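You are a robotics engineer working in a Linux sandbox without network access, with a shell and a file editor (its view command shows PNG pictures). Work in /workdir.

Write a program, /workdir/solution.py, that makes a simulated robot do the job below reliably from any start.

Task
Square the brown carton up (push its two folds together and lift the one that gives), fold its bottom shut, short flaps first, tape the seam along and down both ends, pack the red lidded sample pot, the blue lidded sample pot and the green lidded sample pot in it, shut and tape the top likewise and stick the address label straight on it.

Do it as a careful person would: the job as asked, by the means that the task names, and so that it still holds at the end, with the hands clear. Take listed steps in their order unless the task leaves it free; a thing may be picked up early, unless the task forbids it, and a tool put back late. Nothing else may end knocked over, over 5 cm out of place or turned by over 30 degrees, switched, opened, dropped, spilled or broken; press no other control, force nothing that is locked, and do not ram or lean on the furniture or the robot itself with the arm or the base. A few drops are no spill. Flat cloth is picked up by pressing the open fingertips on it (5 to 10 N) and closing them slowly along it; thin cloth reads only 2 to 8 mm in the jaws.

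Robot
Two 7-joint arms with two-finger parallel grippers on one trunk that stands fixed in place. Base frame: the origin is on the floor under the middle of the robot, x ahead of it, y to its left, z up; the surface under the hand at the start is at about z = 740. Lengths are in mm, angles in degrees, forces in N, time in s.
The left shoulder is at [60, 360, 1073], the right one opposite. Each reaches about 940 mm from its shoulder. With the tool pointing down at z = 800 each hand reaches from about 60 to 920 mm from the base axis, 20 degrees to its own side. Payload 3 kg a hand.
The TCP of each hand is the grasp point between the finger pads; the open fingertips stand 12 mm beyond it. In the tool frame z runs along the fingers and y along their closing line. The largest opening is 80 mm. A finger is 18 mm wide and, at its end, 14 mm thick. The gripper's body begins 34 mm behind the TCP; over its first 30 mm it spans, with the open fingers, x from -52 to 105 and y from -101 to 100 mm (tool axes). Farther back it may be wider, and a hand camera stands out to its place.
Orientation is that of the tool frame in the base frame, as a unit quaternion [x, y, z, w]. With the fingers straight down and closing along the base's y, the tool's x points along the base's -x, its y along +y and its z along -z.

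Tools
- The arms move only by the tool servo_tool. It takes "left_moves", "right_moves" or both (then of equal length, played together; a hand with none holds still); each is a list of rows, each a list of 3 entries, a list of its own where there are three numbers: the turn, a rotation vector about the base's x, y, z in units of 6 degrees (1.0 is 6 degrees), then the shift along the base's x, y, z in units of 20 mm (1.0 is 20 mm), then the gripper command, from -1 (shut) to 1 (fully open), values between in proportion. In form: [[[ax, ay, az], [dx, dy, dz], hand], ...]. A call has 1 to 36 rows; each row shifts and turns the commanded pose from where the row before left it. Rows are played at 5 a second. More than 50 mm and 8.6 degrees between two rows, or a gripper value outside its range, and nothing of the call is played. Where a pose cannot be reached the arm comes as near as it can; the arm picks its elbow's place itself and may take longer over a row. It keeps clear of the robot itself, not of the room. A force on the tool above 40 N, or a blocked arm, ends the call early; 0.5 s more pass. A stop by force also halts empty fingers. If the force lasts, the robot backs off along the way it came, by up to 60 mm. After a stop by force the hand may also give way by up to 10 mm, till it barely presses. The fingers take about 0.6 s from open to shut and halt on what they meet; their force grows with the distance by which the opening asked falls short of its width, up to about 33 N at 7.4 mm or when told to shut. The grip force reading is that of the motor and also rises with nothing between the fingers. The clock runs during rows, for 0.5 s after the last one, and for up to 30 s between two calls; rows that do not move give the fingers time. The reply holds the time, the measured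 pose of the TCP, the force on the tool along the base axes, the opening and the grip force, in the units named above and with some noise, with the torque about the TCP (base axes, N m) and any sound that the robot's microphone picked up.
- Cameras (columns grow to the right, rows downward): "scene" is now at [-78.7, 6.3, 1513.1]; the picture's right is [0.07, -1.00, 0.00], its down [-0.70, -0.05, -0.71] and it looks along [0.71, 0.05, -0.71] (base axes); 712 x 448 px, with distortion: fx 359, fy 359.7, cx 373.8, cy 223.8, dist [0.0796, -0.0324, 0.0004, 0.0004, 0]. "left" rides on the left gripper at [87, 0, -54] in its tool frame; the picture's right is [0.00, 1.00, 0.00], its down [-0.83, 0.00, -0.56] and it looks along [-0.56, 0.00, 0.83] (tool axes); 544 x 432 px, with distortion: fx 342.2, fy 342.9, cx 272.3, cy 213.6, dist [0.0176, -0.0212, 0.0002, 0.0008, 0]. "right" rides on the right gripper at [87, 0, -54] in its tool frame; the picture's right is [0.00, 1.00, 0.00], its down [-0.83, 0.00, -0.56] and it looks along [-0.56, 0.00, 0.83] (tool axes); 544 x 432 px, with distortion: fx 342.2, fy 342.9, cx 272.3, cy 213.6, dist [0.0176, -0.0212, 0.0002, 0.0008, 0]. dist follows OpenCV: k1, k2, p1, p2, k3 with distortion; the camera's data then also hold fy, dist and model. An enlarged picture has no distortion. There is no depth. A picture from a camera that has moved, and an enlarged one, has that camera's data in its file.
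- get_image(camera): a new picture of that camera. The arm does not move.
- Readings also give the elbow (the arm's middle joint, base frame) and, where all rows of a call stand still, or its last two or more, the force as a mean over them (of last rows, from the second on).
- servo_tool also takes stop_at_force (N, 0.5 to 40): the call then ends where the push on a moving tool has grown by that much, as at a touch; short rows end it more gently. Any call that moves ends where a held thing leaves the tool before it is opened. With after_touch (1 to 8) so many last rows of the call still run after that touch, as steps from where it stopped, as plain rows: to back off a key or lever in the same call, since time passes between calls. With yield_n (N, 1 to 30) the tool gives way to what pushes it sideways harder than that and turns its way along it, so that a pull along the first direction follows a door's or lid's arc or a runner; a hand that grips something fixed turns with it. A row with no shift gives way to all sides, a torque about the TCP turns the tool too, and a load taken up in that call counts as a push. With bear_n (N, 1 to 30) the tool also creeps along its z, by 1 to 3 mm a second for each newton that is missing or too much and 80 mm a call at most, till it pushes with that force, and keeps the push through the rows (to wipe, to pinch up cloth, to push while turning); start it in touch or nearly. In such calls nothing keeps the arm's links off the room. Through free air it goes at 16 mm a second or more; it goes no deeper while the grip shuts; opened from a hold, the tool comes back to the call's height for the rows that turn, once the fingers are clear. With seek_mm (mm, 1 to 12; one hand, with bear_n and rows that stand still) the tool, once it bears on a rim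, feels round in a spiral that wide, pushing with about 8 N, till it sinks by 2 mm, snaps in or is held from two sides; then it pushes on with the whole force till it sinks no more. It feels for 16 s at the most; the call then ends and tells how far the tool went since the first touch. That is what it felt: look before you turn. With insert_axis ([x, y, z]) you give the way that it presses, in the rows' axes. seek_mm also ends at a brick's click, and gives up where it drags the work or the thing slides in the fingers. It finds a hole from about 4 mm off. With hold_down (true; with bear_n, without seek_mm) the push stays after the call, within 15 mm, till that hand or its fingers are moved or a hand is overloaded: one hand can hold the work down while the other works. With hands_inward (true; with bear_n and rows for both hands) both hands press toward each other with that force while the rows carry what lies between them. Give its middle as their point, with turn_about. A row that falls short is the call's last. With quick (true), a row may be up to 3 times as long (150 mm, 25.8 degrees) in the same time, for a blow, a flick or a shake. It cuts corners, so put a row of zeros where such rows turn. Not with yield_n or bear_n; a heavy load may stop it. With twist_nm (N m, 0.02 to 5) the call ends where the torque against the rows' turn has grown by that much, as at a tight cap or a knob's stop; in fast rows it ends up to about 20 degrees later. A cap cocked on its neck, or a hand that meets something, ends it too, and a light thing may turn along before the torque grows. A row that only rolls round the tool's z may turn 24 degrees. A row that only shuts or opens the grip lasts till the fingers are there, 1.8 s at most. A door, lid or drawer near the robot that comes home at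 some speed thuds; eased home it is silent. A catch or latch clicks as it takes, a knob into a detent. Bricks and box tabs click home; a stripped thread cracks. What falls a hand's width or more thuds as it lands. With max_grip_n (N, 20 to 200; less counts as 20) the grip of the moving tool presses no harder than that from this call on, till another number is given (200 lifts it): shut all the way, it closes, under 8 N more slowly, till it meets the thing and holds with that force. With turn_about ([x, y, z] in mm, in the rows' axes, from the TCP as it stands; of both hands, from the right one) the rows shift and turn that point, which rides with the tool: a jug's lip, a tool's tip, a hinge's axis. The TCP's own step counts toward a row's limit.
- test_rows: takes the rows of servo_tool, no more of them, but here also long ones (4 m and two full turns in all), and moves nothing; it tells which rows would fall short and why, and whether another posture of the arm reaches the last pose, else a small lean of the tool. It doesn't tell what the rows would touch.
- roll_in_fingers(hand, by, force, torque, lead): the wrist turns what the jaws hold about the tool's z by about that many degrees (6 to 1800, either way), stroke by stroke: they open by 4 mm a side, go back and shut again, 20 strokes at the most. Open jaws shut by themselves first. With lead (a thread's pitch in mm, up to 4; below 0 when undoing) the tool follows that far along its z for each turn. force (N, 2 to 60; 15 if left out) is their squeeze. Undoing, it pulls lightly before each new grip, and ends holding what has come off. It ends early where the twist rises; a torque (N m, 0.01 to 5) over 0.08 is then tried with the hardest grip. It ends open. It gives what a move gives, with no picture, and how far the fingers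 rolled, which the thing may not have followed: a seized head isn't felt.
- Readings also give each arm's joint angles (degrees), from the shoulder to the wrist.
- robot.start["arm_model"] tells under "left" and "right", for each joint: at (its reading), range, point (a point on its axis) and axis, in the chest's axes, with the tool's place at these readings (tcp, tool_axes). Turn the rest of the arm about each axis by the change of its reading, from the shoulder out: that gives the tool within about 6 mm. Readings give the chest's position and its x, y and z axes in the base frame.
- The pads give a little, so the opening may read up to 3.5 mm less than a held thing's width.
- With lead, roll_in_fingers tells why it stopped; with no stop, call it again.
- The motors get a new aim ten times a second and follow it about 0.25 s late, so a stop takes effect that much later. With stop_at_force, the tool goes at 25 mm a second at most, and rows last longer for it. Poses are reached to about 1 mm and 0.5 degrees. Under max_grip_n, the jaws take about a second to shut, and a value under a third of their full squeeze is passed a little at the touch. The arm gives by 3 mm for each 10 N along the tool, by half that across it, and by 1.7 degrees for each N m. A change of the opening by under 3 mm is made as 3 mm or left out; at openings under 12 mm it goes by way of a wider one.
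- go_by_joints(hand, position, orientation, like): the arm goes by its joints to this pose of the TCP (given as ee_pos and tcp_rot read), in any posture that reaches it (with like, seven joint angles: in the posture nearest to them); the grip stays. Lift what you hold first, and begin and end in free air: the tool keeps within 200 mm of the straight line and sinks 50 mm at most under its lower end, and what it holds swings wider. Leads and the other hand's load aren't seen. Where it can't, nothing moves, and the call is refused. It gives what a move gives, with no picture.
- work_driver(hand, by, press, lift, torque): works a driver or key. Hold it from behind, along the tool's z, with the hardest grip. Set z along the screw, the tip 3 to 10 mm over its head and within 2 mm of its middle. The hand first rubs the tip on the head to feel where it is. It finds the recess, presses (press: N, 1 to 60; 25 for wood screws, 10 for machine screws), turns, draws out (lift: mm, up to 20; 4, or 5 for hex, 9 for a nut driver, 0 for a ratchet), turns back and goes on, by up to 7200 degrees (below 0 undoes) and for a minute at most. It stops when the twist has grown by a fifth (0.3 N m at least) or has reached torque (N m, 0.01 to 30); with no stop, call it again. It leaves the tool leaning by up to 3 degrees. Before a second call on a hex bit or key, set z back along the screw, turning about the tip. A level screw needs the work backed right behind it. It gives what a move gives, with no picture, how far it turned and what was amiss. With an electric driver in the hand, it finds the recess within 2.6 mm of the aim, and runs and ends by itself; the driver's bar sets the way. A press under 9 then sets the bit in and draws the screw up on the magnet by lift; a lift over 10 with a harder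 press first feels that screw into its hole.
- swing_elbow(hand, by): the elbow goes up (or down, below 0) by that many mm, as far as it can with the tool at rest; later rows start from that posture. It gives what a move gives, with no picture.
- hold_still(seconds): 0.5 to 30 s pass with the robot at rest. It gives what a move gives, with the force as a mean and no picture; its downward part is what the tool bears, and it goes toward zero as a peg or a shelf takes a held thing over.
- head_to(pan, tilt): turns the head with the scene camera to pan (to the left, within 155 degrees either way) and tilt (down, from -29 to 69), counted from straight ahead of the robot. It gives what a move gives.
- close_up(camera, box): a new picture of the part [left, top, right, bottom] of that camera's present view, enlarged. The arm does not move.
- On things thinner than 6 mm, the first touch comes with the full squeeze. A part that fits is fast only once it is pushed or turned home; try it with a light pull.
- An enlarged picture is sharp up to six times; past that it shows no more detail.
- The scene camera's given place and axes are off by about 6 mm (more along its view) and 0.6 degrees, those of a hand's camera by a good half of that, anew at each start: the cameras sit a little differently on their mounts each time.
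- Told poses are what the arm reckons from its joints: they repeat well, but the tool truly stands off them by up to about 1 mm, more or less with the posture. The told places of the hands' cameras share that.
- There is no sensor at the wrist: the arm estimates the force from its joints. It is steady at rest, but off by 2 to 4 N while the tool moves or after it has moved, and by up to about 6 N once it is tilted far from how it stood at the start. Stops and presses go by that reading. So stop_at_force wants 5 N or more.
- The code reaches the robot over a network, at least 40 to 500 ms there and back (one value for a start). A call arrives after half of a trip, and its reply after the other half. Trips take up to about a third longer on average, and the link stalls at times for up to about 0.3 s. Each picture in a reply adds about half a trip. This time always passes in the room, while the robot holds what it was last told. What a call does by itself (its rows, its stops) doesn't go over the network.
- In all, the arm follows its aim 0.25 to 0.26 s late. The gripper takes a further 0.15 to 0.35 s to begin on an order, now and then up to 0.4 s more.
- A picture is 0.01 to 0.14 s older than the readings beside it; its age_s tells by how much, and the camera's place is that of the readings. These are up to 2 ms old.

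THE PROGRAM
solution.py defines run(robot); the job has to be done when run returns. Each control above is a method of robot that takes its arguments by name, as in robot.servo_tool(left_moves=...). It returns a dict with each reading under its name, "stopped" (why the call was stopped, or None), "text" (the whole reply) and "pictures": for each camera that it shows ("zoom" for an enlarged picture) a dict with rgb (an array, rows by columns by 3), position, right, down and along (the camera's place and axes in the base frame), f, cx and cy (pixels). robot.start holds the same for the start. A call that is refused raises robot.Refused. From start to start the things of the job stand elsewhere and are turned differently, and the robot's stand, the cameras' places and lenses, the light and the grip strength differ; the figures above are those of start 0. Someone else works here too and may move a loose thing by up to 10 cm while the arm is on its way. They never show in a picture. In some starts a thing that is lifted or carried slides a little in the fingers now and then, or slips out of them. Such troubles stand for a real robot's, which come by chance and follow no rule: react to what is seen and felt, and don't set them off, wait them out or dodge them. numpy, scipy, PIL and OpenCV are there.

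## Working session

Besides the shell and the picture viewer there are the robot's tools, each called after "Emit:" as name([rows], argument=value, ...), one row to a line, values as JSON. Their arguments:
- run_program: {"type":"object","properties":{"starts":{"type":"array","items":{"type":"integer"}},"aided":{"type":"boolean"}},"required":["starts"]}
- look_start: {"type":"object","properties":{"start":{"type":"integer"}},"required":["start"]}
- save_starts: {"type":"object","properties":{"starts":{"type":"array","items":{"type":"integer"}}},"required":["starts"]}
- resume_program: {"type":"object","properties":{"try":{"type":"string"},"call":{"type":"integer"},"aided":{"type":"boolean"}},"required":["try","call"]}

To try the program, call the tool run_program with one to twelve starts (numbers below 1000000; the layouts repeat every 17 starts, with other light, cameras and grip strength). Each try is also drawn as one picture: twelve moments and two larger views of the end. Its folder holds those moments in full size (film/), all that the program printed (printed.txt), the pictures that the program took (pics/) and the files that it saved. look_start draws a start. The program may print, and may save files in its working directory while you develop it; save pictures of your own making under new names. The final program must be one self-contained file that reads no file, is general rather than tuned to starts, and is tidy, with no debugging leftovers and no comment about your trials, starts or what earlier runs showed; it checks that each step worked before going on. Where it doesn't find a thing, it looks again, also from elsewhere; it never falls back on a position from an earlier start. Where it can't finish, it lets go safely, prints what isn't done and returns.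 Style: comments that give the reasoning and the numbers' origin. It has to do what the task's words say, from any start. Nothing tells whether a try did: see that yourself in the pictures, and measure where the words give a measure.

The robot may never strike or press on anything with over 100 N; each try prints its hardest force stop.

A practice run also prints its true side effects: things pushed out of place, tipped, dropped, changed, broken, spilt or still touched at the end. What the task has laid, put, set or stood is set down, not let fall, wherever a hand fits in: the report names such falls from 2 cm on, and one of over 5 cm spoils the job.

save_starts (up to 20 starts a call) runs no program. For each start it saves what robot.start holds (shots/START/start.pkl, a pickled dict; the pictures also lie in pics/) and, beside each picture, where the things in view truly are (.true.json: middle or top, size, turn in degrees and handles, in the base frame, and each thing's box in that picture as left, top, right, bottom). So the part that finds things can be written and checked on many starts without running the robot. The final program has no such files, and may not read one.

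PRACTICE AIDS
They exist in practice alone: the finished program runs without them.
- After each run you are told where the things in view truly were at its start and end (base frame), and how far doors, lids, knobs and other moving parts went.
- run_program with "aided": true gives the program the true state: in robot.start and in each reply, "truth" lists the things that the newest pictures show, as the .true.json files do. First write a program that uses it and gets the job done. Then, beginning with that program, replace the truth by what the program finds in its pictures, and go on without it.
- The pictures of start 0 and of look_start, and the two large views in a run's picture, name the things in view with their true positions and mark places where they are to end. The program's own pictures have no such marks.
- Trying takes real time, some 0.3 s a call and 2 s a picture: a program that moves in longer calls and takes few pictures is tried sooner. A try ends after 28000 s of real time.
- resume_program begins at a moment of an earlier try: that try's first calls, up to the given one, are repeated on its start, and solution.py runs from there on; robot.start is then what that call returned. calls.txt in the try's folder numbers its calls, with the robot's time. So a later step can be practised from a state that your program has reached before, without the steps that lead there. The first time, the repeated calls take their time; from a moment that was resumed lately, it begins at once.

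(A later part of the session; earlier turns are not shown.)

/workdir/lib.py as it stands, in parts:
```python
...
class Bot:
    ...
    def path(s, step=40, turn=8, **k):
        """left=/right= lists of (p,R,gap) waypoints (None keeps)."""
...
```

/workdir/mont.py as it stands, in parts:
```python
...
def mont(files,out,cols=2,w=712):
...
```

```bash
cd /workdir && for s in 40 42 43 44 45 46; do echo $s; ls runs/120_start$s/pics/*.png | sed 's/.*\///' | tr '\n' ' '; echo; done; cat mont.py; sed -n 420,900p solution.py
```

```text
40
000_left.png 000_right.png 000_scene.png 003_left.png 004_right.png 005_scene.png 006_zoom.png 009_left.png 010_right.png 012_left.png 013_right.png 015_left.png 016_right.png 018_zoom.png 022_left.png 023_right.png 024_zoom.png 030_left.png 031_right.png 032_zoom.png 052_left.png 053_right.png 054_zoom.png 077_left.png 078_right.png 079_zoom.png 091_left.png 092_right.png 093_zoom.png 102_left.png 103_right.png 104_zoom.png 115_left.png 116_right.png 117_zoom.png 126_left.png 127_zoom.png 129_left.png 137_right.png 138_zoom.png 141_right.png 144_right.png 146_right.png 153_zoom.png 173_zoom.png 184_left.png 185_right.png 186_zoom.png 195_left.png 196_right.png 197_zoom.png 206_left.png 207_right.png 208_zoom.png 222_left.png 223_right.png 224_zoom.png 228_right.png 230_right.png 242_right.png 244_right.png 256_right.png 258_right.png 270_left.png 271_right.png 272_zoom.png 273_left.png 274_right.png 286_left.png 287_right.png 288_zoom.png 296_right.png 297_zoom.png 299_right.png 305_left.png 306_zoom.png 308_left.png 316_right.png 317_zoom.png 319_right.png 322_right.png 324_right.png 331_zoom.png 349_zoom.png 360_left.png 361_right.png 362_zoom.png 365_left.png 367_left.png 370_left.png 379_right.png 394_left.png 395_right.png 396_zoom.png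 398_left.png 399_right.png 405_left.png 406_right.png 407_zoom.png 
42
000_left.png 000_right.png 000_scene.png 003_left.png 004_right.png 005_scene.png 006_zoom.png 009_left.png 010_right.png 012_left.png 013_right.png 015_left.png 016_right.png 017_zoom.png 021_left.png 022_right.png 023_zoom.png 029_left.png 030_right.png 031_zoom.png 050_left.png 051_right.png 052_zoom.png 075_left.png 076_right.png 077_zoom.png 089_left.png 090_right.png 091_zoom.png 100_left.png 101_right.png 102_zoom.png 113_left.png 114_right.png 115_zoom.png 124_left.png 125_zoom.png 127_left.png 135_right.png 136_zoom.png 139_right.png 142_right.png 144_right.png 151_zoom.png 172_zoom.png 183_left.png 184_right.png 185_zoom.png 194_left.png 195_right.png 196_zoom.png 205_left.png 206_right.png 207_zoom.png 221_left.png 222_right.png 223_zoom.png 228_right.png 230_right.png 242_right.png 244_right.png 256_right.png 258_right.png 270_left.png 271_right.png 272_zoom.png 273_left.png 274_right.png 286_left.png 287_right.png 288_zoom.png 296_right.png 297_zoom.png 299_right.png 305_left.png 306_zoom.png 308_left.png 316_right.png 317_zoom.png 319_right.png 323_right.png 325_right.png 332_zoom.png 350_zoom.png 361_left.png 362_right.png 363_zoom.png 366_left.png 368_left.png 371_left.png 380_right.png 395_left.png 396_right.png 397_zoom.png 399_left.png 400_right.png 406_left.png 407_right.png 408_zoom.png 
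43
000_left.png 000_right.png 000_scene.png 003_left.png 004_right.png 005_scene.png 006_zoom.png 009_left.png 010_right.png 012_left.png 013_right.png 016_left.png 017_right.png 018_zoom.png 022_left.png 023_right.png 024_zoom.png 030_left.png 031_right.png 032_zoom.png 052_left.png 053_right.png 054_zoom.png 075_left.png 076_right.png 077_zoom.png 089_left.png 090_right.png 091_zoom.png 100_left.png 101_right.png 102_zoom.png 113_left.png 114_right.png 115_zoom.png 124_left.png 125_zoom.png 128_left.png 136_right.png 137_zoom.png 139_right.png 143_right.png 145_right.png 152_zoom.png 172_zoom.png 184_left.png 185_right.png 186_zoom.png 195_left.png 196_right.png 197_zoom.png 206_left.png 207_right.png 208_zoom.png 221_left.png 222_right.png 223_zoom.png 229_right.png 232_right.png 233_zoom.png 235_right.png 237_right.png 249_right.png 251_right.png 263_right.png 265_right.png 277_left.png 278_right.png 279_zoom.png 280_left.png 281_right.png 293_left.png 294_right.png 295_zoom.png 303_right.png 304_zoom.png 306_right.png 312_left.png 313_zoom.png 315_left.png 323_right.png 324_zoom.png 326_right.png 330_right.png 332_right.png 339_zoom.png 357_zoom.png 368_left.png 369_right.png 370_zoom.png 373_left.png 375_left.png 378_left.png 387_right.png 402_left.png 403_right.png 404_zoom.png 406_left.png 407_right.png 413_left.png 414_right.png 415_zoom.png 
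44
000_left.png 000_right.png 000_scene.png 003_left.png 004_right.png 005_scene.png 006_zoom.png 009_left.png 010_right.png 012_left.png 013_right.png 016_left.png 017_right.png 018_zoom.png 022_left.png 023_right.png 024_zoom.png 030_left.png 031_right.png 032_zoom.png 052_left.png 053_right.png 054_zoom.png 077_left.png 078_right.png 079_zoom.png 091_left.png 092_right.png 093_zoom.png 102_left.png 103_right.png 104_zoom.png 115_left.png 116_right.png 117_zoom.png 126_left.png 127_zoom.png 130_left.png 138_right.png 139_zoom.png 141_right.png 146_right.png 148_right.png 155_zoom.png 175_zoom.png 185_left.png 186_right.png 187_zoom.png 196_left.png 197_right.png 198_zoom.png 207_left.png 208_right.png 209_zoom.png 224_left.png 225_right.png 226_zoom.png 230_right.png 232_right.png 244_right.png 246_right.png 258_right.png 260_right.png 272_left.png 273_right.png 274_zoom.png 275_left.png 276_right.png 288_left.png 289_right.png 290_zoom.png 298_right.png 299_zoom.png 301_right.png 307_left.png 308_zoom.png 310_left.png 318_right.png 319_zoom.png 321_right.png 325_right.png 327_right.png 334_zoom.png 352_zoom.png 363_left.png 364_right.png 365_zoom.png 368_left.png 370_left.png 373_left.png 382_right.png 397_left.png 398_right.png 399_zoom.png 401_left.png 402_right.png 408_left.png 409_right.png 410_zoom.png 
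45
000_left.png 000_right.png 000_scene.png 003_left.png 004_right.png 005_scene.png 006_zoom.png 009_left.png 010_right.png 012_left.png 013_right.png 016_left.png 017_right.png 018_zoom.png 022_left.png 023_right.png 024_zoom.png 030_left.png 031_right.png 032_zoom.png 050_left.png 051_right.png 052_zoom.png 075_left.png 076_right.png 077_zoom.png 089_left.png 090_right.png 091_zoom.png 100_left.png 101_right.png 102_zoom.png 113_left.png 114_right.png 115_zoom.png 124_left.png 125_zoom.png 128_left.png 136_right.png 137_zoom.png 139_right.png 144_right.png 146_right.png 153_zoom.png 173_zoom.png 184_left.png 185_right.png 186_zoom.png 195_left.png 196_right.png 197_zoom.png 206_left.png 207_right.png 208_zoom.png 221_left.png 222_right.png 223_zoom.png 229_right.png 231_right.png 243_right.png 245_right.png 252_right.png 254_right.png 266_right.png 268_right.png 280_left.png 281_right.png 282_zoom.png 283_left.png 284_right.png 296_left.png 297_right.png 298_zoom.png 306_right.png 307_zoom.png 309_right.png 316_left.png 317_zoom.png 319_left.png 326_right.png 327_zoom.png 329_right.png 333_right.png 336_right.png 342_zoom.png 361_zoom.png 371_left.png 372_right.png 373_zoom.png 376_left.png 379_left.png 382_left.png 390_right.png 405_left.png 406_right.png 407_zoom.png 410_left.png 411_right.png 418_left.png 419_right.png 420_zoom.png 
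46
000_left.png 000_right.png 000_scene.png 003_left.png 004_right.png 005_scene.png 006_zoom.png 009_left.png 010_right.png 012_left.png 013_right.png 015_left.png 016_right.png 017_zoom.png 022_left.png 023_right.png 024_zoom.png 030_left.png 031_right.png 032_zoom.png 051_left.png 052_right.png 053_zoom.png 076_left.png 077_right.png 078_zoom.png 090_left.png 091_right.png 092_zoom.png 101_left.png 102_right.png 103_zoom.png 114_left.png 115_right.png 116_zoom.png 125_left.png 126_zoom.png 128_left.png 136_right.png 137_zoom.png 140_right.png 143_right.png 145_right.png 152_zoom.png 173_zoom.png 184_left.png 185_right.png 186_zoom.png 195_left.png 196_right.png 197_zoom.png 206_left.png 207_right.png 208_zoom.png 222_left.png 223_right.png 224_zoom.png 229_right.png 231_right.png 243_right.png 245_right.png 257_right.png 259_right.png 271_left.png 272_right.png 273_zoom.png 274_left.png 275_right.png 287_left.png 288_right.png 289_zoom.png 297_right.png 298_zoom.png 300_right.png 306_left.png 307_zoom.png 309_left.png 317_right.png 318_zoom.png 320_right.png 324_right.png 326_right.png 329_right.png 330_zoom.png 333_right.png 335_right.png 341_zoom.png 361_zoom.png 371_left.png 372_right.png 373_zoom.png 377_left.png 379_left.png 382_left.png 390_right.png 405_left.png 406_right.png 407_zoom.png 409_left.png 410_right.png 417_left.png 418_right.png 419_zoom.png 
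import sys,cv2,numpy as np,glob,os
def mont(files,out,cols=2,w=712):
    ims=[]
    for f in files:
        i=cv2.imread(f); i=cv2.resize(i,(w,int(i.shape[0]*w/i.shape[1])),interpolation=cv2.INTER_AREA if w<i.shape[1] else cv2.INTER_CUBIC)
        cv2.putText(i,os.path.basename(f)[:-4],(4,14),0,0.5,(0,0,0),3);cv2.putText(i,os.path.basename(f)[:-4],(4,14),0,0.5,(0,255,255),1); ims.append(i)
    rows=[]
    for k in range(0,len(ims),cols):
        r=ims[k:k+cols]; H=max(i.shape[0] for i in r)
        r=[np.pad(i,((0,H-i.shape[0]),(0,0),(0,0))) for i in r]
        while len(r)<cols: r.append(r[0]*0)
        rows.append(np.hstack(r))
    cv2.imwrite(out,np.vstack(rows))
if __name__=='__main__':
    mont(sys.argv[3:],'/workdir/v/m.png',int(sys.argv[1]),int(sys.argv[2]))
    def correct(self, pose):
        """The pose that brings the thing where the given one would have, had it not slid."""
        R = pose.R @ rot(Y, -self.yaw)
        return Pose(pose.p - R @ vec(self.x, 0, self.y), R, pose.gap)


def arm_solids(arms, hand):
    """The arm, as far as it blocks a view: fingers, gripper, camera, wrist, forearm and upper arm."""
    p, R, elbow = arms.place(hand), arms.attitude(hand), vec(*arms.read[hand + '_elbow'])
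    boxes = [((0, side * (arms.gap(hand) / 2 + 12), -11), (13, 14, 25)) for side in (-1, 1)]
    boxes += [((0, 0, -68), (34, 106, 36)), ((26, 0, -64), (82, 24, 22))]
    wrist = p - 210 * R[:, 2]
    return ([Solid(p + R @ vec(*centre), R * vec(*half)) for centre, half in boxes]
            + [rod(p - 100 * R[:, 2], p - 290 * R[:, 2], 58), rod(wrist, elbow, 100),
               rod(elbow, vec(60, 360 * SIDE[hand], 1073), 90)])


def hidden(points, eye, solids):
    """Which of the points a solid hides from the eye. Solids are shrunk by 0.3 mm to spare their own edges."""
    found = np.zeros(len(points), bool)
    for solid in solids:
        sizes = np.linalg.norm(solid.axes, axis=0)
        inverse = np.linalg.inv(solid.axes * np.maximum(sizes - 0.3, 0.01) / sizes).T
        start, ray = (points - solid.centre) @ inverse, (eye - points) @ inverse + 1e-9
        enter, leave = np.sort([(-1 - start) / ray, (1 - start) / ray], axis=0)
        if solid.round:
            a, b, c = ((p[:, :2] * q[:, :2]).sum(1) for p, q in ((ray, ray), (start, ray), (start, start)))
            root = np.sqrt(np.maximum(b * b - a * (c - 1), 0))
            enter[:, 0], leave[:, 0] = (-b - root) / a, (-b + root) / a
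        found |= np.maximum(enter.max(1), 0) < np.minimum(leave.min(1), 1)
    return found


class Marks:
    """Points on a shape's edges (with their directions) or faces, which follow the shape as it changes."""

    def __init__(self, solids, spacing, faces=False):
        marks = []
        for index, solid in enumerate(solids):
            counts = np.round(2 * np.linalg.norm(solid.axes, axis=0) / spacing).astype(int)
            for at, way in (self._on_faces if faces else self._on_edges)(solid, counts):
                marks.append((index, at, way))
        self.index, self.at, self.way = (np.array(column) for column in zip(*marks))

    @staticmethod
    def _spread(count):
        return (np.arange(count) + 0.5) / count * 2 - 1 if count else ()

    def _on_edges(self, solid, counts):
        if solid.round:
            for angle, z in product(180 * self._spread(3 * counts[0]), (-1, 1)):
                yield (cosd(angle), sind(angle), z), (-sind(angle), cosd(angle), 0)
            return
        for axis in range(3):
            for a, b, c in product(self._spread(counts[axis]), (-1, 1), (-1, 1)):
                yield np.roll((a, b, c), axis), np.eye(3)[axis]

    def _on_faces(self, solid, counts):
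        for axis in (2,) if solid.round else range(3):
            for a, b, c in product((-1, 1), *(self._spread(counts[(axis + k) % 3]) for k in (1, 2))):
                if not solid.round or np.hypot(b, c) < 0.95:
                    yield np.roll((a, b, c), axis), X

    def on(self, solids):
        centres, axes = (np.array([solid[k] for solid in solids])[self.index] for k in (0, 1))
        ways = np.einsum('nij,nj->ni', axes, self.way)
        return centres + np.einsum('nij,nj->ni', axes, self.at), ways / np.linalg.norm(ways, axis=1)[:, None]


# ---------------------------------------------------------------------------------------- pictures

# Hue, its allowed spread and least chroma in CIE Lab; wide, since light and colour cast vary and lids glare.
COLOURS = {'brown': (90, 30, 11), 'blue': (268, 40, 5), 'red': (35, 35, 7), 'green': (145, 32, 7)}
CAMERAS = ('left', 'right', 'scene')


class View:
    """A picture without lens distortion, its edges and colours, the camera that took it and the solids
    that stood in its way."""

    BINS = 8

    def __init__(self, camera, picture, mount, blocks):
        self.camera, self.mount, self.blocks = camera, mount, blocks
        self.eye = np.array(picture['position'], float)
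        self.axes = np.array([picture[name] for name in ('right', 'down', 'along')], float)
        self.focal = vec(picture['f'], picture.get('fy') or picture['f'])
        self.centre = vec(picture['cx'], picture['cy'])
        rgb = np.ascontiguousarray(picture['rgb'], np.uint8)
        if picture.get('dist') is not None:
            lens = np.array([[self.focal[0], 0, self.centre[0]], [0, self.focal[1], self.centre[1]], [0, 0, 1]])
            rgb = cv2.undistort(rgb, lens, np.array(picture['dist'], float))
        self.size = vec(*rgb.shape[1::-1])
        if camera in SIDE:      # a hand's own fingertips show from 0.28 focal lengths below the centre
            self.size[1] = self.centre[1] + 0.28 * self.focal[1]
        self.lab = cv2.GaussianBlur(cv2.cvtColor(rgb.astype(np.float32) / 255, cv2.COLOR_RGB2Lab), (0, 0), 0.8)
        dx, dy = (cv2.Sobel(self.lab, cv2.CV_32F, *order, scale=1 / 8) for order in ((1, 0), (0, 1)))
        # Products of the colour gradients: they give the contrast across any direction.
        self.slopes = cv2.GaussianBlur(np.dstack([(dx * dx).sum(2), (dx * dy).sum(2), (dy * dy).sum(2)]), (0, 0), 0.6)
        # Most of a picture is plain, so a low quantile of the contrast measures its grain.
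        self.grain = max(np.sqrt(np.percentile(self.slopes[..., 0] + self.slopes[..., 2], 25)), 0.3)
        self._distances, self._maps = None, {}

    def local(self, points):
        """Points in the camera's axes, corrected for how it sits on its mount."""
        seen = (points - self.eye) @ self.axes.T - self.mount[:3]
        return seen - np.cross(np.radians(self.mount[3:]), seen)

    def pixels(self, seen):
        return self.centre + self.focal * seen[..., :2] / np.maximum(seen[..., 2:], 1)

    def project(self, points):
        return self.pixels(self.local(points))

    def normals(self, points, ways):
        along = self.project(points + ways) - self.project(points)
        return along[:, ::-1] * (1, -1) / (np.linalg.norm(along, axis=1)[:, None] + 1e-9)
< truncated lines 145-244 >
...g.frame().origin)
        while True:
            row, column = np.unravel_index(score.argmax(), score.shape)
            dx, dy, _ = shifts[column]
            yield replace(thing, x=thing.x + dx, y=thing.y + dy, yaw=thing.yaw + turns[row]), score.max()
            score[:, np.linalg.norm(shifts - shifts[column], axis=1) < 2.5 * step] = -1

    step = 6.0 if isinstance(guess, Pot) else 12.0
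    coarse = tried(guess, reach, turn, step)
    return max((next(tried(next(coarse)[0], step, min(turn, step / 2), step / 4)) for _ in range(3)),
               key=lambda found: found[1])


def flap_angle(carton, name, views):
    """The angle at which that flap matches best. Other edges of the carton can pass for a flap's, so an
    angle far from the expected one has to win by a margin."""
    def match(angle):
        solids = replace(carton, **{name: angle}).solids()
        flap = solids.pop(3 * ('right', 'far', 'left', 'near').index(name) + 1)
        return fitness([flap], views, 3, solids)[0, 0] + 0.15 * np.exp(-((angle - getattr(carton, name)) / 20) ** 2)

    return max(np.arange(-90, SHUT + 1, 6), key=match)


class Eyes:
    """Finds things by fitting their edges to pictures, and learns on the way how the cameras sit."""

    def __init__(self, arms):
        self.arms, self.scene = arms, None
        self.mounts = np.zeros((len(CAMERAS), 6))
        # The stated errors of the cameras' places and axes, as an information matrix.
        errors = np.array([[3, 3, 4, .3, .3, .3]] * 2 + [[5, 5, 9, .5, .5, .5]])
        self.known = np.diag(errors.ravel() ** -2.0)

    def view(self, camera, picture):
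        blocks = [solid for hand in SIDE if hand != camera for solid in arm_solids(self.arms, hand)]
        return View(camera, picture, self.mounts[CAMERAS.index(camera)], blocks)

    def take(self, hands, target=None, size=230):
        """New views from those hands and, given a target, the scene camera's close-up of size mm round it."""
        robot = self.arms.robot
        views = [self.view(hand, robot.get_image(camera=hand)['pictures'][hand]) for hand in hands]
        if target is not None:
            scene = self.scene = self.scene or self.view('scene', robot.get_image(camera='scene')['pictures']['scene'])
            centre, half = scene.project(target), size * scene.focal / scene.local(target)[2] * (1, 0.75)
            box = np.clip([centre - half, centre + half], 0, scene.size).astype(int).ravel().tolist()
            views.append(self.view('scene', robot.close_up(camera='scene', box=box)['pictures']['zoom']))
        return views

    def find(self, guesses, views, reach=36, turn=12, fixed=()):
        """The guess that matches best, fitted to the views, or None if even that one is not there."""
        thing, _ = max((search(guess, views, reach, turn, fixed) for guess in guesses), key=lambda found: found[1])
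        (thing,), (share,) = self.refine([thing], views, fixed)
        best = max(fitness(thing.solids(), [view], 3, fixed)[0, 0] for view in views)
        return thing if share > 0.25 and best > thing.least else None

    def still_there(self, thing, views, fixed=()):
        """Whether the thing is where it was, from views that may show only a part of it."""
        (seen,), (share,) = self.refine([thing], views, fixed)
        return share > 0.3 and seen.apart(thing) < 8

    def in_hand(self, held, views, xs, ys):
        """How a carried thing sits in the fingers, given the slides it may have made, or None if it is gone."""
        slides = product(xs, ys, range(-24, 25, 6))
        guesses = sorted((replace(held, x=x, y=y, yaw=yaw) for x, y, yaw in slides),
                         key=lambda guess: fitness(guess.solids(), views, 5)[0, 0])
        fits = [self.refine([guess], views, blurs=(8, 6, 5, 4, 3, 2, 2, 1.5, 1)) for guess in guesses[-5:]]
        likely = {share: held for (held,), (share,) in fits if share > 0.3 and held.x < max(xs) + 3}
        return likely[max(likely)] if likely else None

    def refine(self, things, views, fixed=(), blurs=(5, 4, 3, 3, 2, 2, 1.5, 1, 1), learn=False):
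        """Pulls the things' edges onto the nearest edges in the views (Gauss-Newton, with the search
        narrowing). Returns the things and the share of each one's edges that were found."""
        things = list(things)
        free = [(index, name) for index, thing in enumerate(things) for name in thing.freedoms]
        size = len(free) + self.mounts.size
        mounts = self.mounts.copy()
        marks = [Marks(thing.solids(), 9 if isinstance(thing, Carton) else 4) for thing in things]
        for blur in blurs:
            shapes = [thing.solids() for thing in things]
            normal, pull = np.zeros((size, size)), np.zeros(size)
            found, sought = np.zeros(len(things)), np.zeros(len(things))
            for index, thing in enumerate(things):
                points, ways = marks[index].on(shapes[index])
                nudged = {column: marks[index].on(replace(thing, **{name: getattr(thing, name) + 0.1}).solids())[0]
                          for column, (owner, name) in enumerate(free) if owner == index}
                for view in views:
                    shown = view.shows(points, sum(shapes, list(fixed)))
                    if shown.sum() < 5:
                        continue
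                    seen, normals = view.local(points[shown]), view.normals(points[shown], ways[shown])
                    pixels, scale = view.pixels(seen), max(1.0, view.focal[0] / 700)
                    offsets, weights = view.edges_near(pixels, normals, blur * scale)
                    changed = {column: view.local(others[shown]) for column, others in nudged.items()}
                    changes = [*np.eye(3), *(np.cross(np.radians(axis), seen) for axis in np.eye(3))]
                    for column, change in enumerate(changes, len(free) + 6 * CAMERAS.index(view.camera)):
                        changed[column] = seen - 0.1 * change
                    slopes = np.zeros((len(pixels), size))
                    for column, others in changed.items():
                        slopes[:, column] = ((view.pixels(others) - pixels) * normals).sum(1) / 0.1
                    found[index] += weights.sum()
                    sought[index] += len(weights)
                    # Neighbouring marks err alike, so a view counts as no more than 25 readings good to a pixel.
                    weights = weights * min(0.3, 25 / len(weights)) / scale ** 2
                    normal += slopes.T @ (slopes * weights[:, None])
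                    pull += slopes.T @ (offsets * weights)
            normal += np.diag([0.02] * len(free) + [0] * self.mounts.size)
            normal[len(free):, len(free):] += self.known
            pull[len(free):] -= self.known @ (self.mounts - mounts).ravel()
            step = np.linalg.solve(normal, pull)
            for (index, name), change in zip(free, step):
                things[index] = replace(things[index], **{name: getattr(things[index], name) + change})
            self.mounts += step[len(free):].reshape(self.mounts.shape)
        if learn:
            self.known = np.linalg.inv(np.linalg.inv(normal)[len(free):, len(free):])
        else:
            self.mounts[:] = mounts
        return things, found / np.maximum(sought, 30)

# --------------------------------------------------------------------------------------------- job

PARK = {'left': Pose(vec(560, 380, 1080), DOWN, 80.0), 'right': Pose(vec(560, -330, 1080), DOWN, 80.0)}

# Postures (joint angles): at rest with the elbow up, and the left arm with its elbow out to the side.
AT_REST = (0, -8, 0, 127, 0, 62, 0)
ELBOW_OUT = (-70, 65, 68, 130, -115, 35, -10)

# Where the work is done, ahead of the robot: near enough for the gun to reach round the far end, and so
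# near the table's edge that the hands stay clear of the leaflet behind and can get low at the near end.
SQUARING_X, STATION_X, FINAL_X = 575.0, 605.0, 660.0

# Places (x, y) in the carton, then heading and tilt of the pot as it is set down and the lean of the
# fingers on it: chosen so that the wide gripper clears the walls, the open flaps and the earlier pots.
POT_SLOTS = {'red': (42, -38, -17.5, -22, 20), 'blue': (47, 22, 33.5, -21, 14), 'green': (-48, 0, -28, 17, 19)}
CARTON_FLOOR = TABLE + 7.5

# The gun is held this far ahead of the middle of its handle: as near to its weight as the roll lets the fingers.
GUN_GRIP = 62.0
ROLLER = vec(234.8 - GUN_GRIP, -33.1, 2.5)        # from there, in the gun's axes

# The leaflet shows the label beside the middle of the top; this far aside, it ends 5 mm inside the edge.
LABEL_ASIDE = 30.0

ALL_SHUT = dict.fromkeys(FLAPS, SHUT)


def view_pose(target, heading, tilt, distance):
    """The pose whose camera looks at the target along a heading, tilt degrees off the vertical. The part
    of the picture that the fingers leave free is centred 27 degrees off the tool's axis."""
    R = rot(Z, heading) @ rot(Y, 27 - tilt) @ DOWN
    return Pose(target - R @ (CAMERA_AT + distance * vec(-sind(27), 0, cosd(27))), R, 80.0)


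class Job:
    """Every step starts from what was last seen and ends with a check, so a failed one can be done again."""

    def __init__(self, robot):
        self.arms = Arms(robot)
        self.eyes = Eyes(self.arms)
        self.carton = self.expected = self.board = self.feeder = None
        self.loose = {}             # the gun and the pots that are not packed yet, by name
        self.gun = None             # how the tape gun sits in the right hand
        self.station = None         # where the squared carton is worked on
        self.release = None         # how to put down what the hands carry just now

    def plan(self):
        return [('find the things', self.survey),
                ('square the carton', self.square),
                ('stand the carton bottom up', self.stand_up),
                ('fold the short bottom flaps', self.fold_bottom_ends),
                ('turn the seam toward the robot', self.turn_lengthwise),
                ('shut and tape the bottom', self.seal),
                ('turn the carton over', self.turn_over),
                ('open the top flaps', self.splay),
                ('pack the pots', self.pack),
                ('fold the short top flaps', self.fold_top_ends),
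                ('shut and tape the top', self.seal),
                ('lay the label on', self.lay_label),
                ('press the label down', self.press_label),
                ('push the carton back from the edge', self.push_back)]

    def attempt(self, step, tries=3):
        for left in reversed(range(tries)):
            try:
                return step()
            except (Failed, self.arms.robot.Refused) as trouble:
                self.let_go()
                require(left, trouble)
                print(f'Trying again: {trouble}.')
                if self.station:
                    self.look(self.expected, flaps=FLAPS)

    def let_go(self):
        """Puts down what is carried and takes both hands clear. A stop on the way does not hinder the rest."""
        release, self.release = self.release, None
        for action in filter(None, (release, self.park)):
            for _ in range(2):
                with suppress(Failed, self.arms.robot.Refused):
                    action()
                    break

    # ---- getting about and looking

    def park(self, *hands):
        """Takes hands up and out to their own sides, and only there turns them back."""
        arms, hands = self.arms, hands or tuple(SIDE)
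        paths = {}
        for hand in hands:
            p = arms.aim[hand].p
            up = vec(min(p[0], 720), p[1] + 30 * SIDE[hand], max(p[2], 1050))
            out = vec(PARK[hand].p[0], (up[1] + PARK[hand].p[1]) / 2, max(up[2], 1080))
            paths[hand] = [Pose(up), Pose(out), PARK[hand]]
        try:
            arms.move(**paths)
        except OutOfReach:      # the hands are up by now, but a wrist has wound itself up
            for hand in hands:
                arms.go_by_joints(hand, PARK[hand], AT_REST)
        for hand in hands:
            arms.unwind(hand, 30)

    def look(self, expected, hands=tuple(SIDE), flaps=()):
        """Finds the carton, either as expected or still as it was, and the named flaps at any angle."""
        eyes, target, views = self.eyes, expected.middle(), []
        self.expected = expected
        for heading, tilt in ((55, 40), (105, 38), (75, 50)):
            self.arms.move(**{hand: view_pose(target, -heading * SIDE[hand], tilt, 410) for hand in hands})
            views += eyes.take(hands, None if views else target)
            if len(views) < 3:      # one hand has to look from two sides to tell a shift from a shear
                continue
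            guesses = [expected, self.carton]
            if expected.rests_on == 'side':     # the folds may have sprung back to any angle
                guesses += [replace(expected, shear=shear) for shear in (8.0, 16.0, 25.0, 45.0, 57.0, 70.0)]
            carton = eyes.find(guesses, views) or eyes.find(guesses, views, 144, 48)
            if carton:
                if carton.rests_on in CREASE_Z:
                    carton = replace(carton, **{name: flap_angle(carton, name, views) for name in flaps})
                (self.carton,), _ = eyes.refine([carton], views, learn=len(hands) == 2)
                for hand in hands if len(hands) == 2 else ():
                    self.arms.unwind(hand, 40)
                return self.carton
        raise Failed('the carton is not to be seen')

    def others(self, thing):
        return [solid for other in (self.carton, *self.loose.values()) if other.name != thing.name
                for solid in other.solids()]

    def seek(self, thing, hand):
        """Finds a thing that is not where it was: it may have been moved by 100 mm, or have dropped."""
        target = thing.frame(BOARD_TOP + 30).origin
        self.park(hand)
        for heading, tilt in ((0, 15), (60, 25), (-40, 25)):
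            self.arms.move(**{hand: view_pose(target, -heading * SIDE[hand], tilt, 400)})
            seen = self.eyes.find([thing], self.eyes.take([hand], target, 300), 168, 48, self.others(thing))
            if seen:
                foot = BOARD_TOP if self.board.bears(seen) else TABLE
                return seen if isinstance(seen, Feeder) else replace(seen, foot=foot)
        raise Failed(f'the {thing.name} is not to be seen')

    def approach(self, hand, thing, poses, posture=None):
        """Takes the hand along poses(thing) and looks from each, since someone may move the thing while
        the arm is on its way. It is measured from all but the last, which is too near to show it whole.
        If a posture is given, the arm takes it up in the free air over the last pose."""
        for _ in range(4):
            *far, _ = poses(thing)
            for stage in range(len(far)):
```

```bash
cd /workdir && cat > endpics.py <<'E'
import sys,glob,re,os
from mont import mont
def pics(run):
    return sorted(glob.glob(f'runs/{run}/pics/*.png'))
def go(runs,out='v/m.png'):
    files=[]
    for r in runs:
        P=pics(r); Z=[p for p in P if 'zoom' in p]
        # bottom taped: first left,right,zoom triple after the gun; packed: look after pots
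        trip=[i for i in range(2,len(P)) if 'zoom' in P[i] and 'right' in P[i-1] and 'left' in P[i-2]]
        n=[int(os.path.basename(P[i])[:3]) for i in trip]
        bot=[i for i,k in zip(trip,n) if k>170][0]
        packed=[i for i,k in zip(trip,n) if k>250][0]
        files+=[P[bot],P[packed-1],P[trip[-1]],P[trip[-1]-2]]
    mont(files,out,4,400)
if __name__=='__main__': go(sys.argv[1:])
E
python3 endpics.py 120_start40 120_start42 120_start43; cp v/m.png v/e1.png; python3 endpics.py 120_start44 120_start45 120_start46; cp v/m.png v/e2.png
```

```text
(no output)
```

View /workdir/v/e1.png

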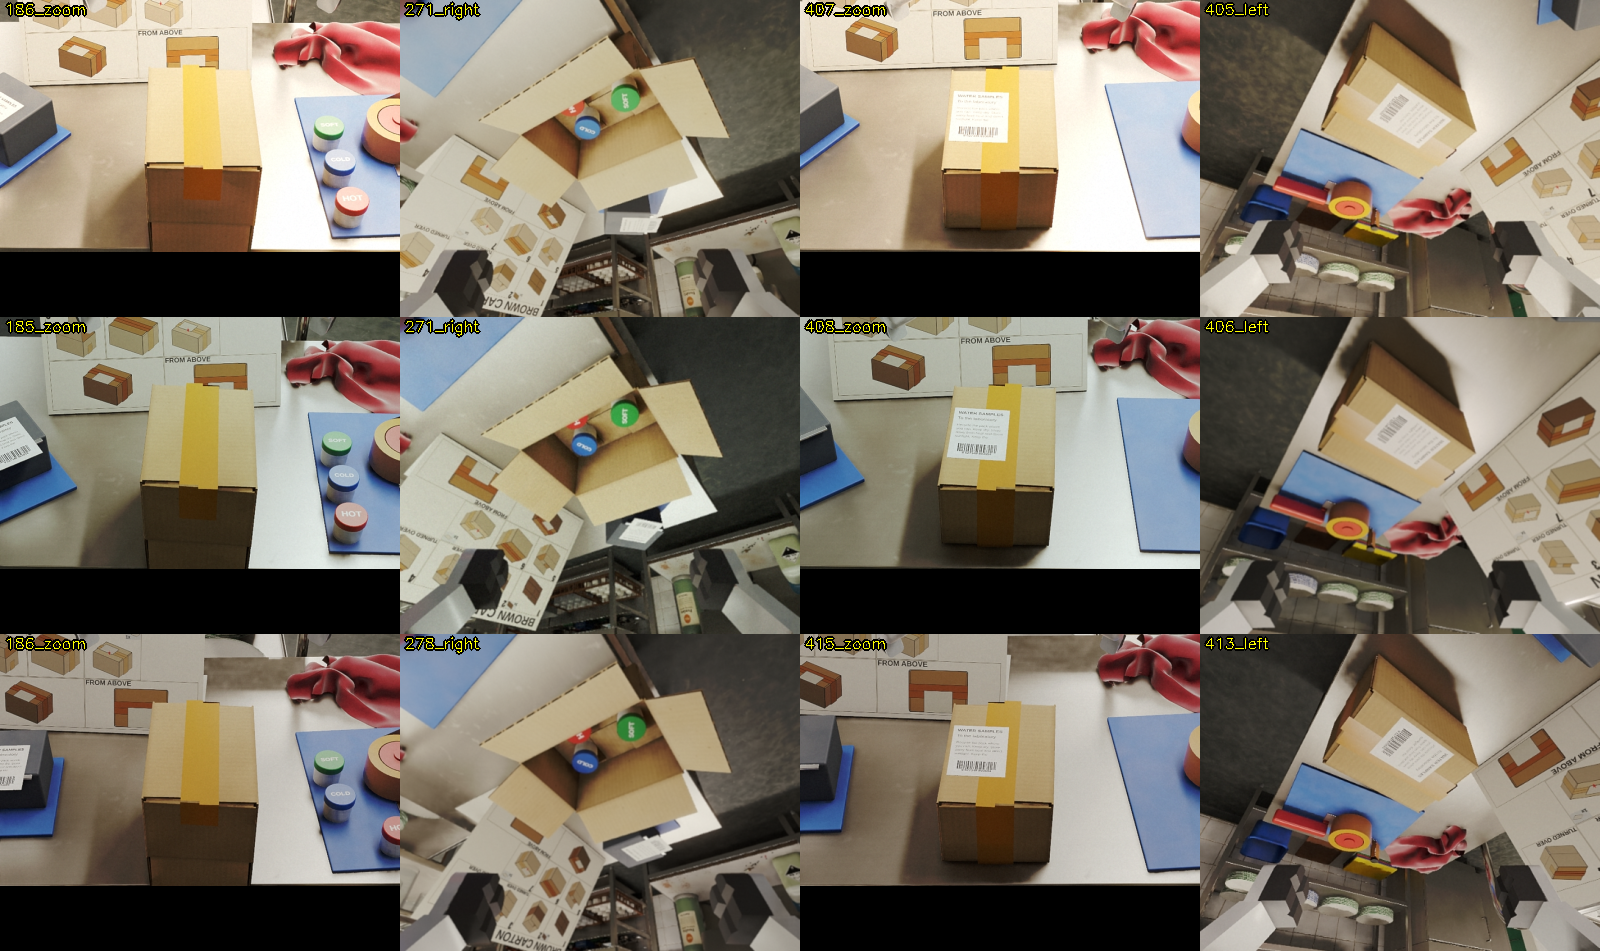

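View /workdir/v/e2.png

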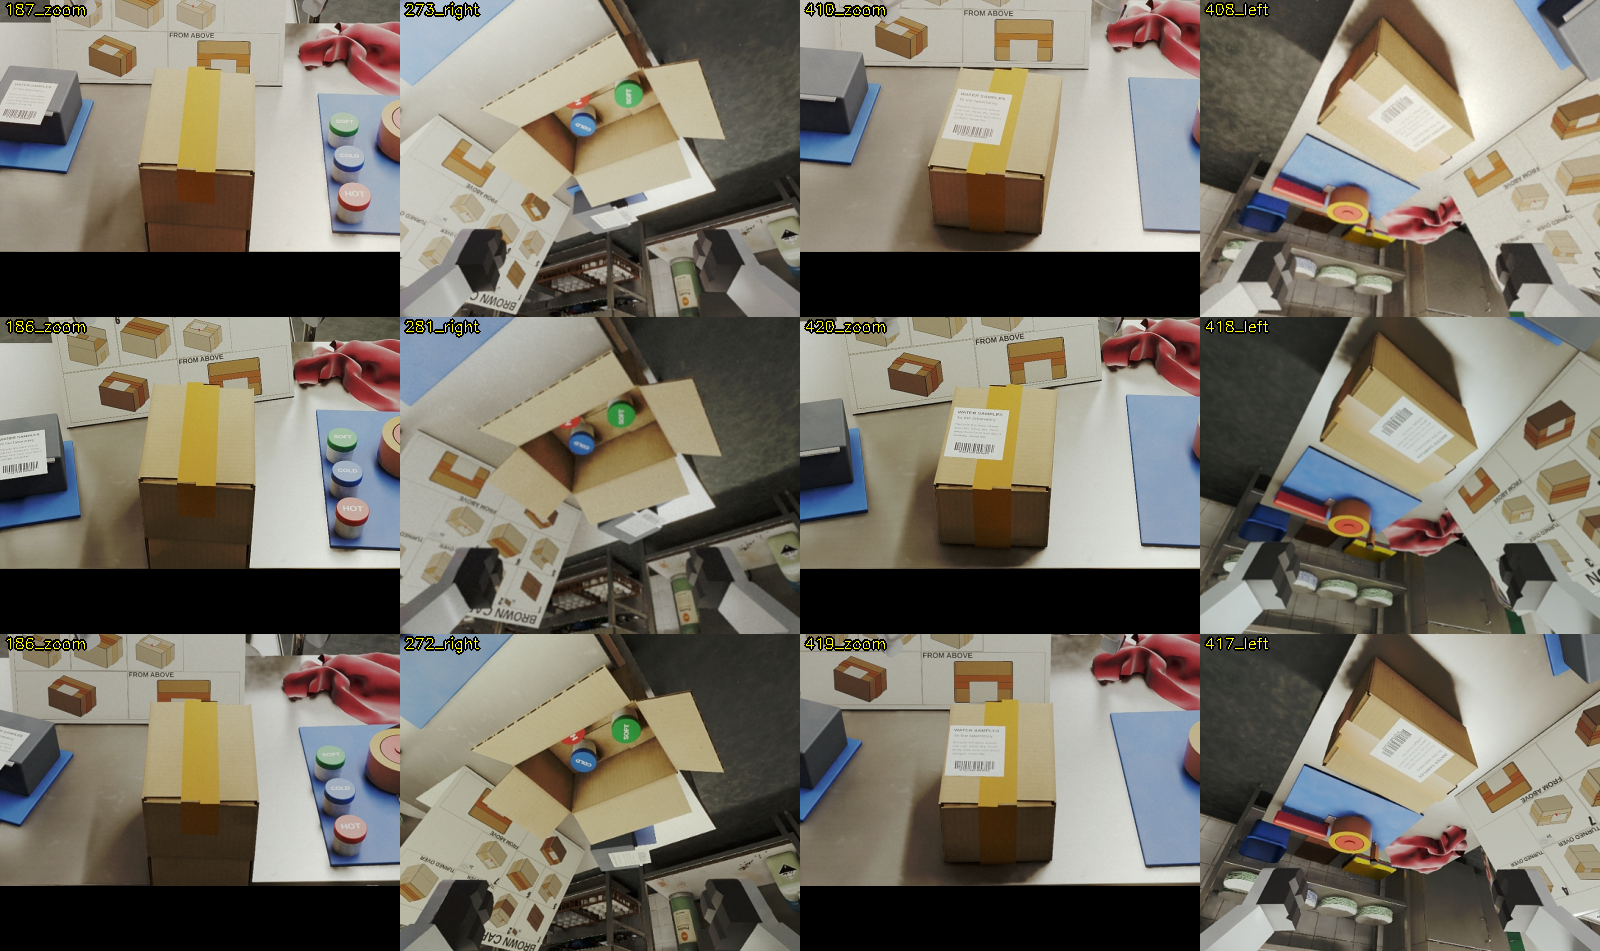

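Emit:
run_program(starts=[47,48,49,50,51,52,53,54,55,56,58])

```text
start 47: the program ran to its end; ended at 821 s after 363 calls; force stops 0; side effects: none; picture: runs/121_start47/film.png
truly, at the start (base frame, mm): brown carton middle [675.0, 62.0, 742.0], turned -95.0 degrees; red lidded sample pot middle [572.0, -240.0, 770.0], turned -89.0 degrees; brown carton inside top [625.0, 66.0, 813.0], turned -95.0 degrees; blue lidded sample pot middle [652.0, -238.0, 770.0], turned -89.0 degrees; green lidded sample pot middle [732.0, -237.0, 770.0], turned -89.0 degrees; address label middle [715.0, 286.0, 823.0], turned -66.0 degrees; brown carton left bottom flap middle [590.0, 99.0, 748.0], turned to 0.0 degrees (shut 90.0, open 0.0); brown carton right bottom flap middle [574.0, -100.0, 744.0], turned to -0.0 degrees (shut 90.0, open 0.0); brown carton front bottom flap middle [584.0, 69.0, 742.0], turned to 0.0 degrees (shut 90.0, open 0.0); brown carton back bottom flap middle [572.0, -70.0, 751.0], turned to 0.0 degrees (shut 90.0, open 0.0); brown carton right wall middle [661.0, -108.0, 744.0], turned to 2.0 degrees (shut 90.0, open 0.0); brown carton back wall middle [663.0, -77.0, 751.0], turned to 178.0 degrees (shut 90.0, open 0.0); brown carton left wall middle [677.0, 92.0, 748.0], turned to 2.0 degrees (shut 90.0, open 0.0); red tape gun middle [692.0, -362.0, 777.0], turned 1.0 degrees; sample board middle [698.0, -322.0, 744.0], turned -89.0 degrees; brown carton back top flap middle [754.0, -85.0, 751.0], turned to 0.0 degrees (shut 90.0, open 0.0)
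truly, at the end (base frame, mm): brown carton middle [662.0, -91.0, 797.0], turned 179.0 degrees; address label middle [657.0, 9.0, 855.0], turned -92.0 degrees; red tape gun middle [685.0, -367.0, 777.0], turned 0.0 degrees; label feeder middle [746.0, 300.0, 785.0], turned -65.0 degrees; sample board middle [698.0, -323.0, 744.0], turned -89.0 degrees; brown carton front top flap middle [662.0, -55.0, 853.0], turned to 90.2 degrees (shut 90.0, open 0.0); label board middle [732.0, 294.0, 744.0], turned -65.0 degrees; brown carton right top flap middle [594.0, -16.0, 849.0], turned to 90.0 degrees (shut 90.0, open 0.0); brown carton left top flap middle [726.0, -22.0, 849.0], turned to 90.0 degrees (shut 90.0, open 0.0); brown carton right wall middle [558.0, -17.0, 797.0], turned to 87.2 degrees (shut 90.0, open 0.0); brown carton back top flap middle [657.0, 17.0, 853.0], turned to 90.3 degrees (shut 90.0, open 0.0); brown carton back wall middle [658.0, 53.0, 797.0], turned to 92.8 degrees (shut 90.0, open 0.0)
truly, parts that move: brown carton left bottom flap turns from 90 (shut) to 0 (open) degrees: 0 at the start, 0 to 172 on the way, 89.7 at the end; brown carton right bottom flap turns from 90 (shut) to 0 (open) degrees: -0 at the start, -0 to 172 on the way, 89.7 at the end; brown carton front bottom flap turns from 90 (shut) to 0 (open) degrees: 0 at the start, -0.1 to 90.4 on the way, 90 at the end; brown carton back bottom flap turns from 90 (shut) to 0 (open) degrees: 0 at the start, 0 to 90.4 on the way, 90 at the end; brown carton right wall turns from 90 (shut) to 0 (open) degrees: 2 at the start, 2 to 135 on the way, 87.2 at the end; brown carton back wall turns from 90 (shut) to 0 (open) degrees: 178 at the start, 45 to 178 on the way, 92.8 at the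 end; brown carton left wall turns from 90 (shut) to 0 (open) degrees: 2 at the start, 2 to 135 on the way, 87.2 at the end; brown carton back top flap turns from 90 (shut) to 0 (open) degrees: 0 at the start, -124.9 to 90.5 on the way, 90.3 at the end
The label lies 0 degrees off the line of the carton.
Done.

start 48: the program ran to its end; ended at 849 s after 364 calls; force stops 0; side effects: none; picture: runs/121_start48/film.png
truly, at the start (base frame, mm): brown carton middle [697.0, 70.0, 742.0], turned -97.0 degrees; red lidded sample pot middle [572.0, -253.0, 769.0], turned -90.0 degrees; brown carton inside top [648.0, 76.0, 813.0], turned -97.0 degrees; blue lidded sample pot middle [652.0, -253.0, 769.0], turned -90.0 degrees; green lidded sample pot middle [732.0, -254.0, 769.0], turned -90.0 degrees; address label middle [706.0, 328.0, 823.0], turned -80.0 degrees; red tape gun middle [690.0, -378.0, 777.0], turned 0.0 degrees; sample board middle [697.0, -339.0, 744.0], turned -90.0 degrees; brown carton left bottom flap middle [615.0, 111.0, 748.0], turned to 0.0 degrees (shut 90.0, open 0.0); brown carton front bottom flap middle [607.0, 81.0, 742.0], turned to 0.0 degrees (shut 90.0, open 0.0); label feeder middle [738.0, 334.0, 785.0], turned -80.0 degrees; brown carton left wall middle [701.0, 100.0, 748.0], turned to 2.0 degrees (shut 90.0, open 0.0); brown carton right bottom flap middle [589.0, -88.0, 744.0], turned to -0.0 degrees (shut 90.0, open 0.0); label board middle [723.0, 331.0, 744.0], turned -80.0 degrees; brown carton right wall middle [676.0, -99.0, 744.0], turned to 2.0 degrees (shut 90.0, open 0.0); brown carton back bottom flap middle [589.0, -58.0, 751.0], turned to 0.0 degrees (shut 90.0, open 0.0)
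truly, at the end (base frame, mm): brown carton middle [663.0, -101.0, 797.0], turned -179.0 degrees; address label middle [656.0, 0.0, 855.0], turned -90.0 degrees; red tape gun middle [698.0, -375.0, 777.0], turned -1.0 degrees; label feeder middle [739.0, 334.0, 785.0], turned -80.0 degrees; sample board middle [696.0, -339.0, 744.0], turned -90.0 degrees; brown carton front top flap middle [663.0, -65.0, 853.0], turned to 90.2 degrees (shut 90.0, open 0.0); label board middle [723.0, 331.0, 744.0], turned -80.0 degrees; brown carton right top flap middle [593.0, -28.0, 849.0], turned to 89.9 degrees (shut 90.0, open 0.0); brown carton right wall middle [558.0, -30.0, 797.0], turned to 87.2 degrees (shut 90.0, open 0.0); brown carton left top flap middle [726.0, -30.0, 849.0], turned to 89.9 degrees (shut 90.0, open 0.0); brown carton back top flap middle [656.0, 7.0, 853.0], turned to 90.2 degrees (shut 90.0, open 0.0)
truly, parts that move: brown carton left bottom flap turns from 90 (shut) to 0 (open) degrees: 0 at the start, 0 to 172 on the way, 89.7 at the end; brown carton front bottom flap turns from 90 (shut) to 0 (open) degrees: 0 at the start, -0.1 to 90.4 on the way, 90 at the end; brown carton left wall turns from 90 (shut) to 0 (open) degrees: 2 at the start, 2 to 135 on the way, 87.2 at the end; brown carton right bottom flap turns from 90 (shut) to 0 (open) degrees: -0 at the start, -0 to 172 on the way, 89.7 at the end; brown carton right wall turns from 90 (shut) to 0 (open) degrees: 2 at the start, 2 to 135 on the way, 87.2 at the end; brown carton back bottom flap turns from 90 (shut) to 0 (open) degrees: 0 at the start, 0 to 90.4 on the way, 90 at the end; brown carton back wall turns from 90 (shut) to 0 (open) degrees: 178 at the start, 45 to 178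 on the way, 92.8 at the end; brown carton right top flap turns from 90 (shut) to 0 (open) degrees: -0 at the start, -107.4 to 134.4 on the way, 89.9 at the end
The label lies 0 degrees off the line of the carton.
Done.

start 49: the program ran to its end; ended at 786 s after 361 calls; force stops 0; side effects: none; picture: runs/121_start49/film.png
truly, at the start (base frame, mm): brown carton middle [735.0, 50.0, 742.0], turned -86.0 degrees; red lidded sample pot middle [574.0, -250.0, 770.0], turned -85.0 degrees; brown carton inside top [686.0, 46.0, 813.0], turned -86.0 degrees; blue lidded sample pot middle [654.0, -243.0, 770.0], turned -85.0 degrees; green lidded sample pot middle [733.0, -236.0, 770.0], turned -85.0 degrees; address label middle [646.0, 283.0, 823.0], turned -94.0 degrees; label feeder middle [679.0, 281.0, 785.0], turned -94.0 degrees; brown carton left bottom flap middle [646.0, 73.0, 748.0], turned to 0.0 degrees (shut 90.0, open 0.0); brown carton front bottom flap middle [644.0, 43.0, 742.0], turned to 0.0 degrees (shut 90.0, open 0.0); label board middle [663.0, 282.0, 744.0], turned -94.0 degrees; red tape gun middle [703.0, -364.0, 777.0], turned 5.0 degrees; brown carton right bottom flap middle [660.0, -126.0, 744.0], turned to -0.0 degrees (shut 90.0, open 0.0); sample board middle [706.0, -324.0, 744.0], turned -85.0 degrees; brown carton back bottom flap middle [654.0, -96.0, 751.0], turned to 0.0 degrees (shut 90.0, open 0.0); brown carton left wall middle [733.0, 80.0, 748.0], turned to 2.0 degrees (shut 90.0, open 0.0); brown carton right wall middle [748.0, -120.0, 744.0], turned to 2.0 degrees (shut 90.0, open 0.0)
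truly, at the end (base frame, mm): brown carton middle [662.0, -101.0, 797.0], turned 180.0 degrees; address label middle [658.0, 0.0, 855.0], turned -91.0 degrees; label feeder middle [678.0, 281.0, 785.0], turned -94.0 degrees; red tape gun middle [698.0, -363.0, 777.0], turned 5.0 degrees; brown carton front top flap middle [662.0, -66.0, 853.0], turned to 90.2 degrees (shut 90.0, open 0.0); label board middle [663.0, 282.0, 744.0], turned -94.0 degrees; sample board middle [706.0, -324.0, 744.0], turned -85.0 degrees; brown carton right top flap middle [593.0, -28.0, 849.0], turned to 89.9 degrees (shut 90.0, open 0.0); brown carton left top flap middle [726.0, -32.0, 849.0], turned to 89.9 degrees (shut 90.0, open 0.0); brown carton right wall middle [558.0, -29.0, 797.0], turned to 87.2 degrees (shut 90.0, open 0.0); brown carton back top flap middle [656.0, 6.0, 853.0], turned to 90.3 degrees (shut 90.0, open 0.0)
truly, parts that move: brown carton left bottom flap turns from 90 (shut) to 0 (open) degrees: 0 at the start, 0 to 172 on the way, 89.7 at the end; brown carton front bottom flap turns from 90 (shut) to 0 (open) degrees: 0 at the start, -0.2 to 90.4 on the way, 90 at the end; brown carton right bottom flap turns from 90 (shut) to 0 (open) degrees: -0 at the start, -0 to 172 on the way, 89.7 at the end; brown carton back bottom flap turns from 90 (shut) to 0 (open) degrees: 0 at the start, 0 to 90.4 on the way, 90 at the end; brown carton left wall turns from 90 (shut) to 0 (open) degrees: 2 at the start, 2 to 135 on the way, 87.2 at the end; brown carton right wall turns from 90 (shut) to 0 (open) degrees: 2 at the start, 2 to 135 on the way, 87.2 at the end; brown carton back wall turns from 90 (shut) to 0 (open) degrees: 178 at the start, 45 to 178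 on the way, 92.8 at the end; brown carton left top flap turns from 90 (shut) to 0 (open) degrees: 0 at the start, -107 to 134.5 on the way, 89.9 at the end
The label lies 0 degrees off the line of the carton.
Done.

start 50: the program ran to its end; ended at 1022 s after 452 calls; force stops 0; side effects: none; picture: runs/121_start50/film.png
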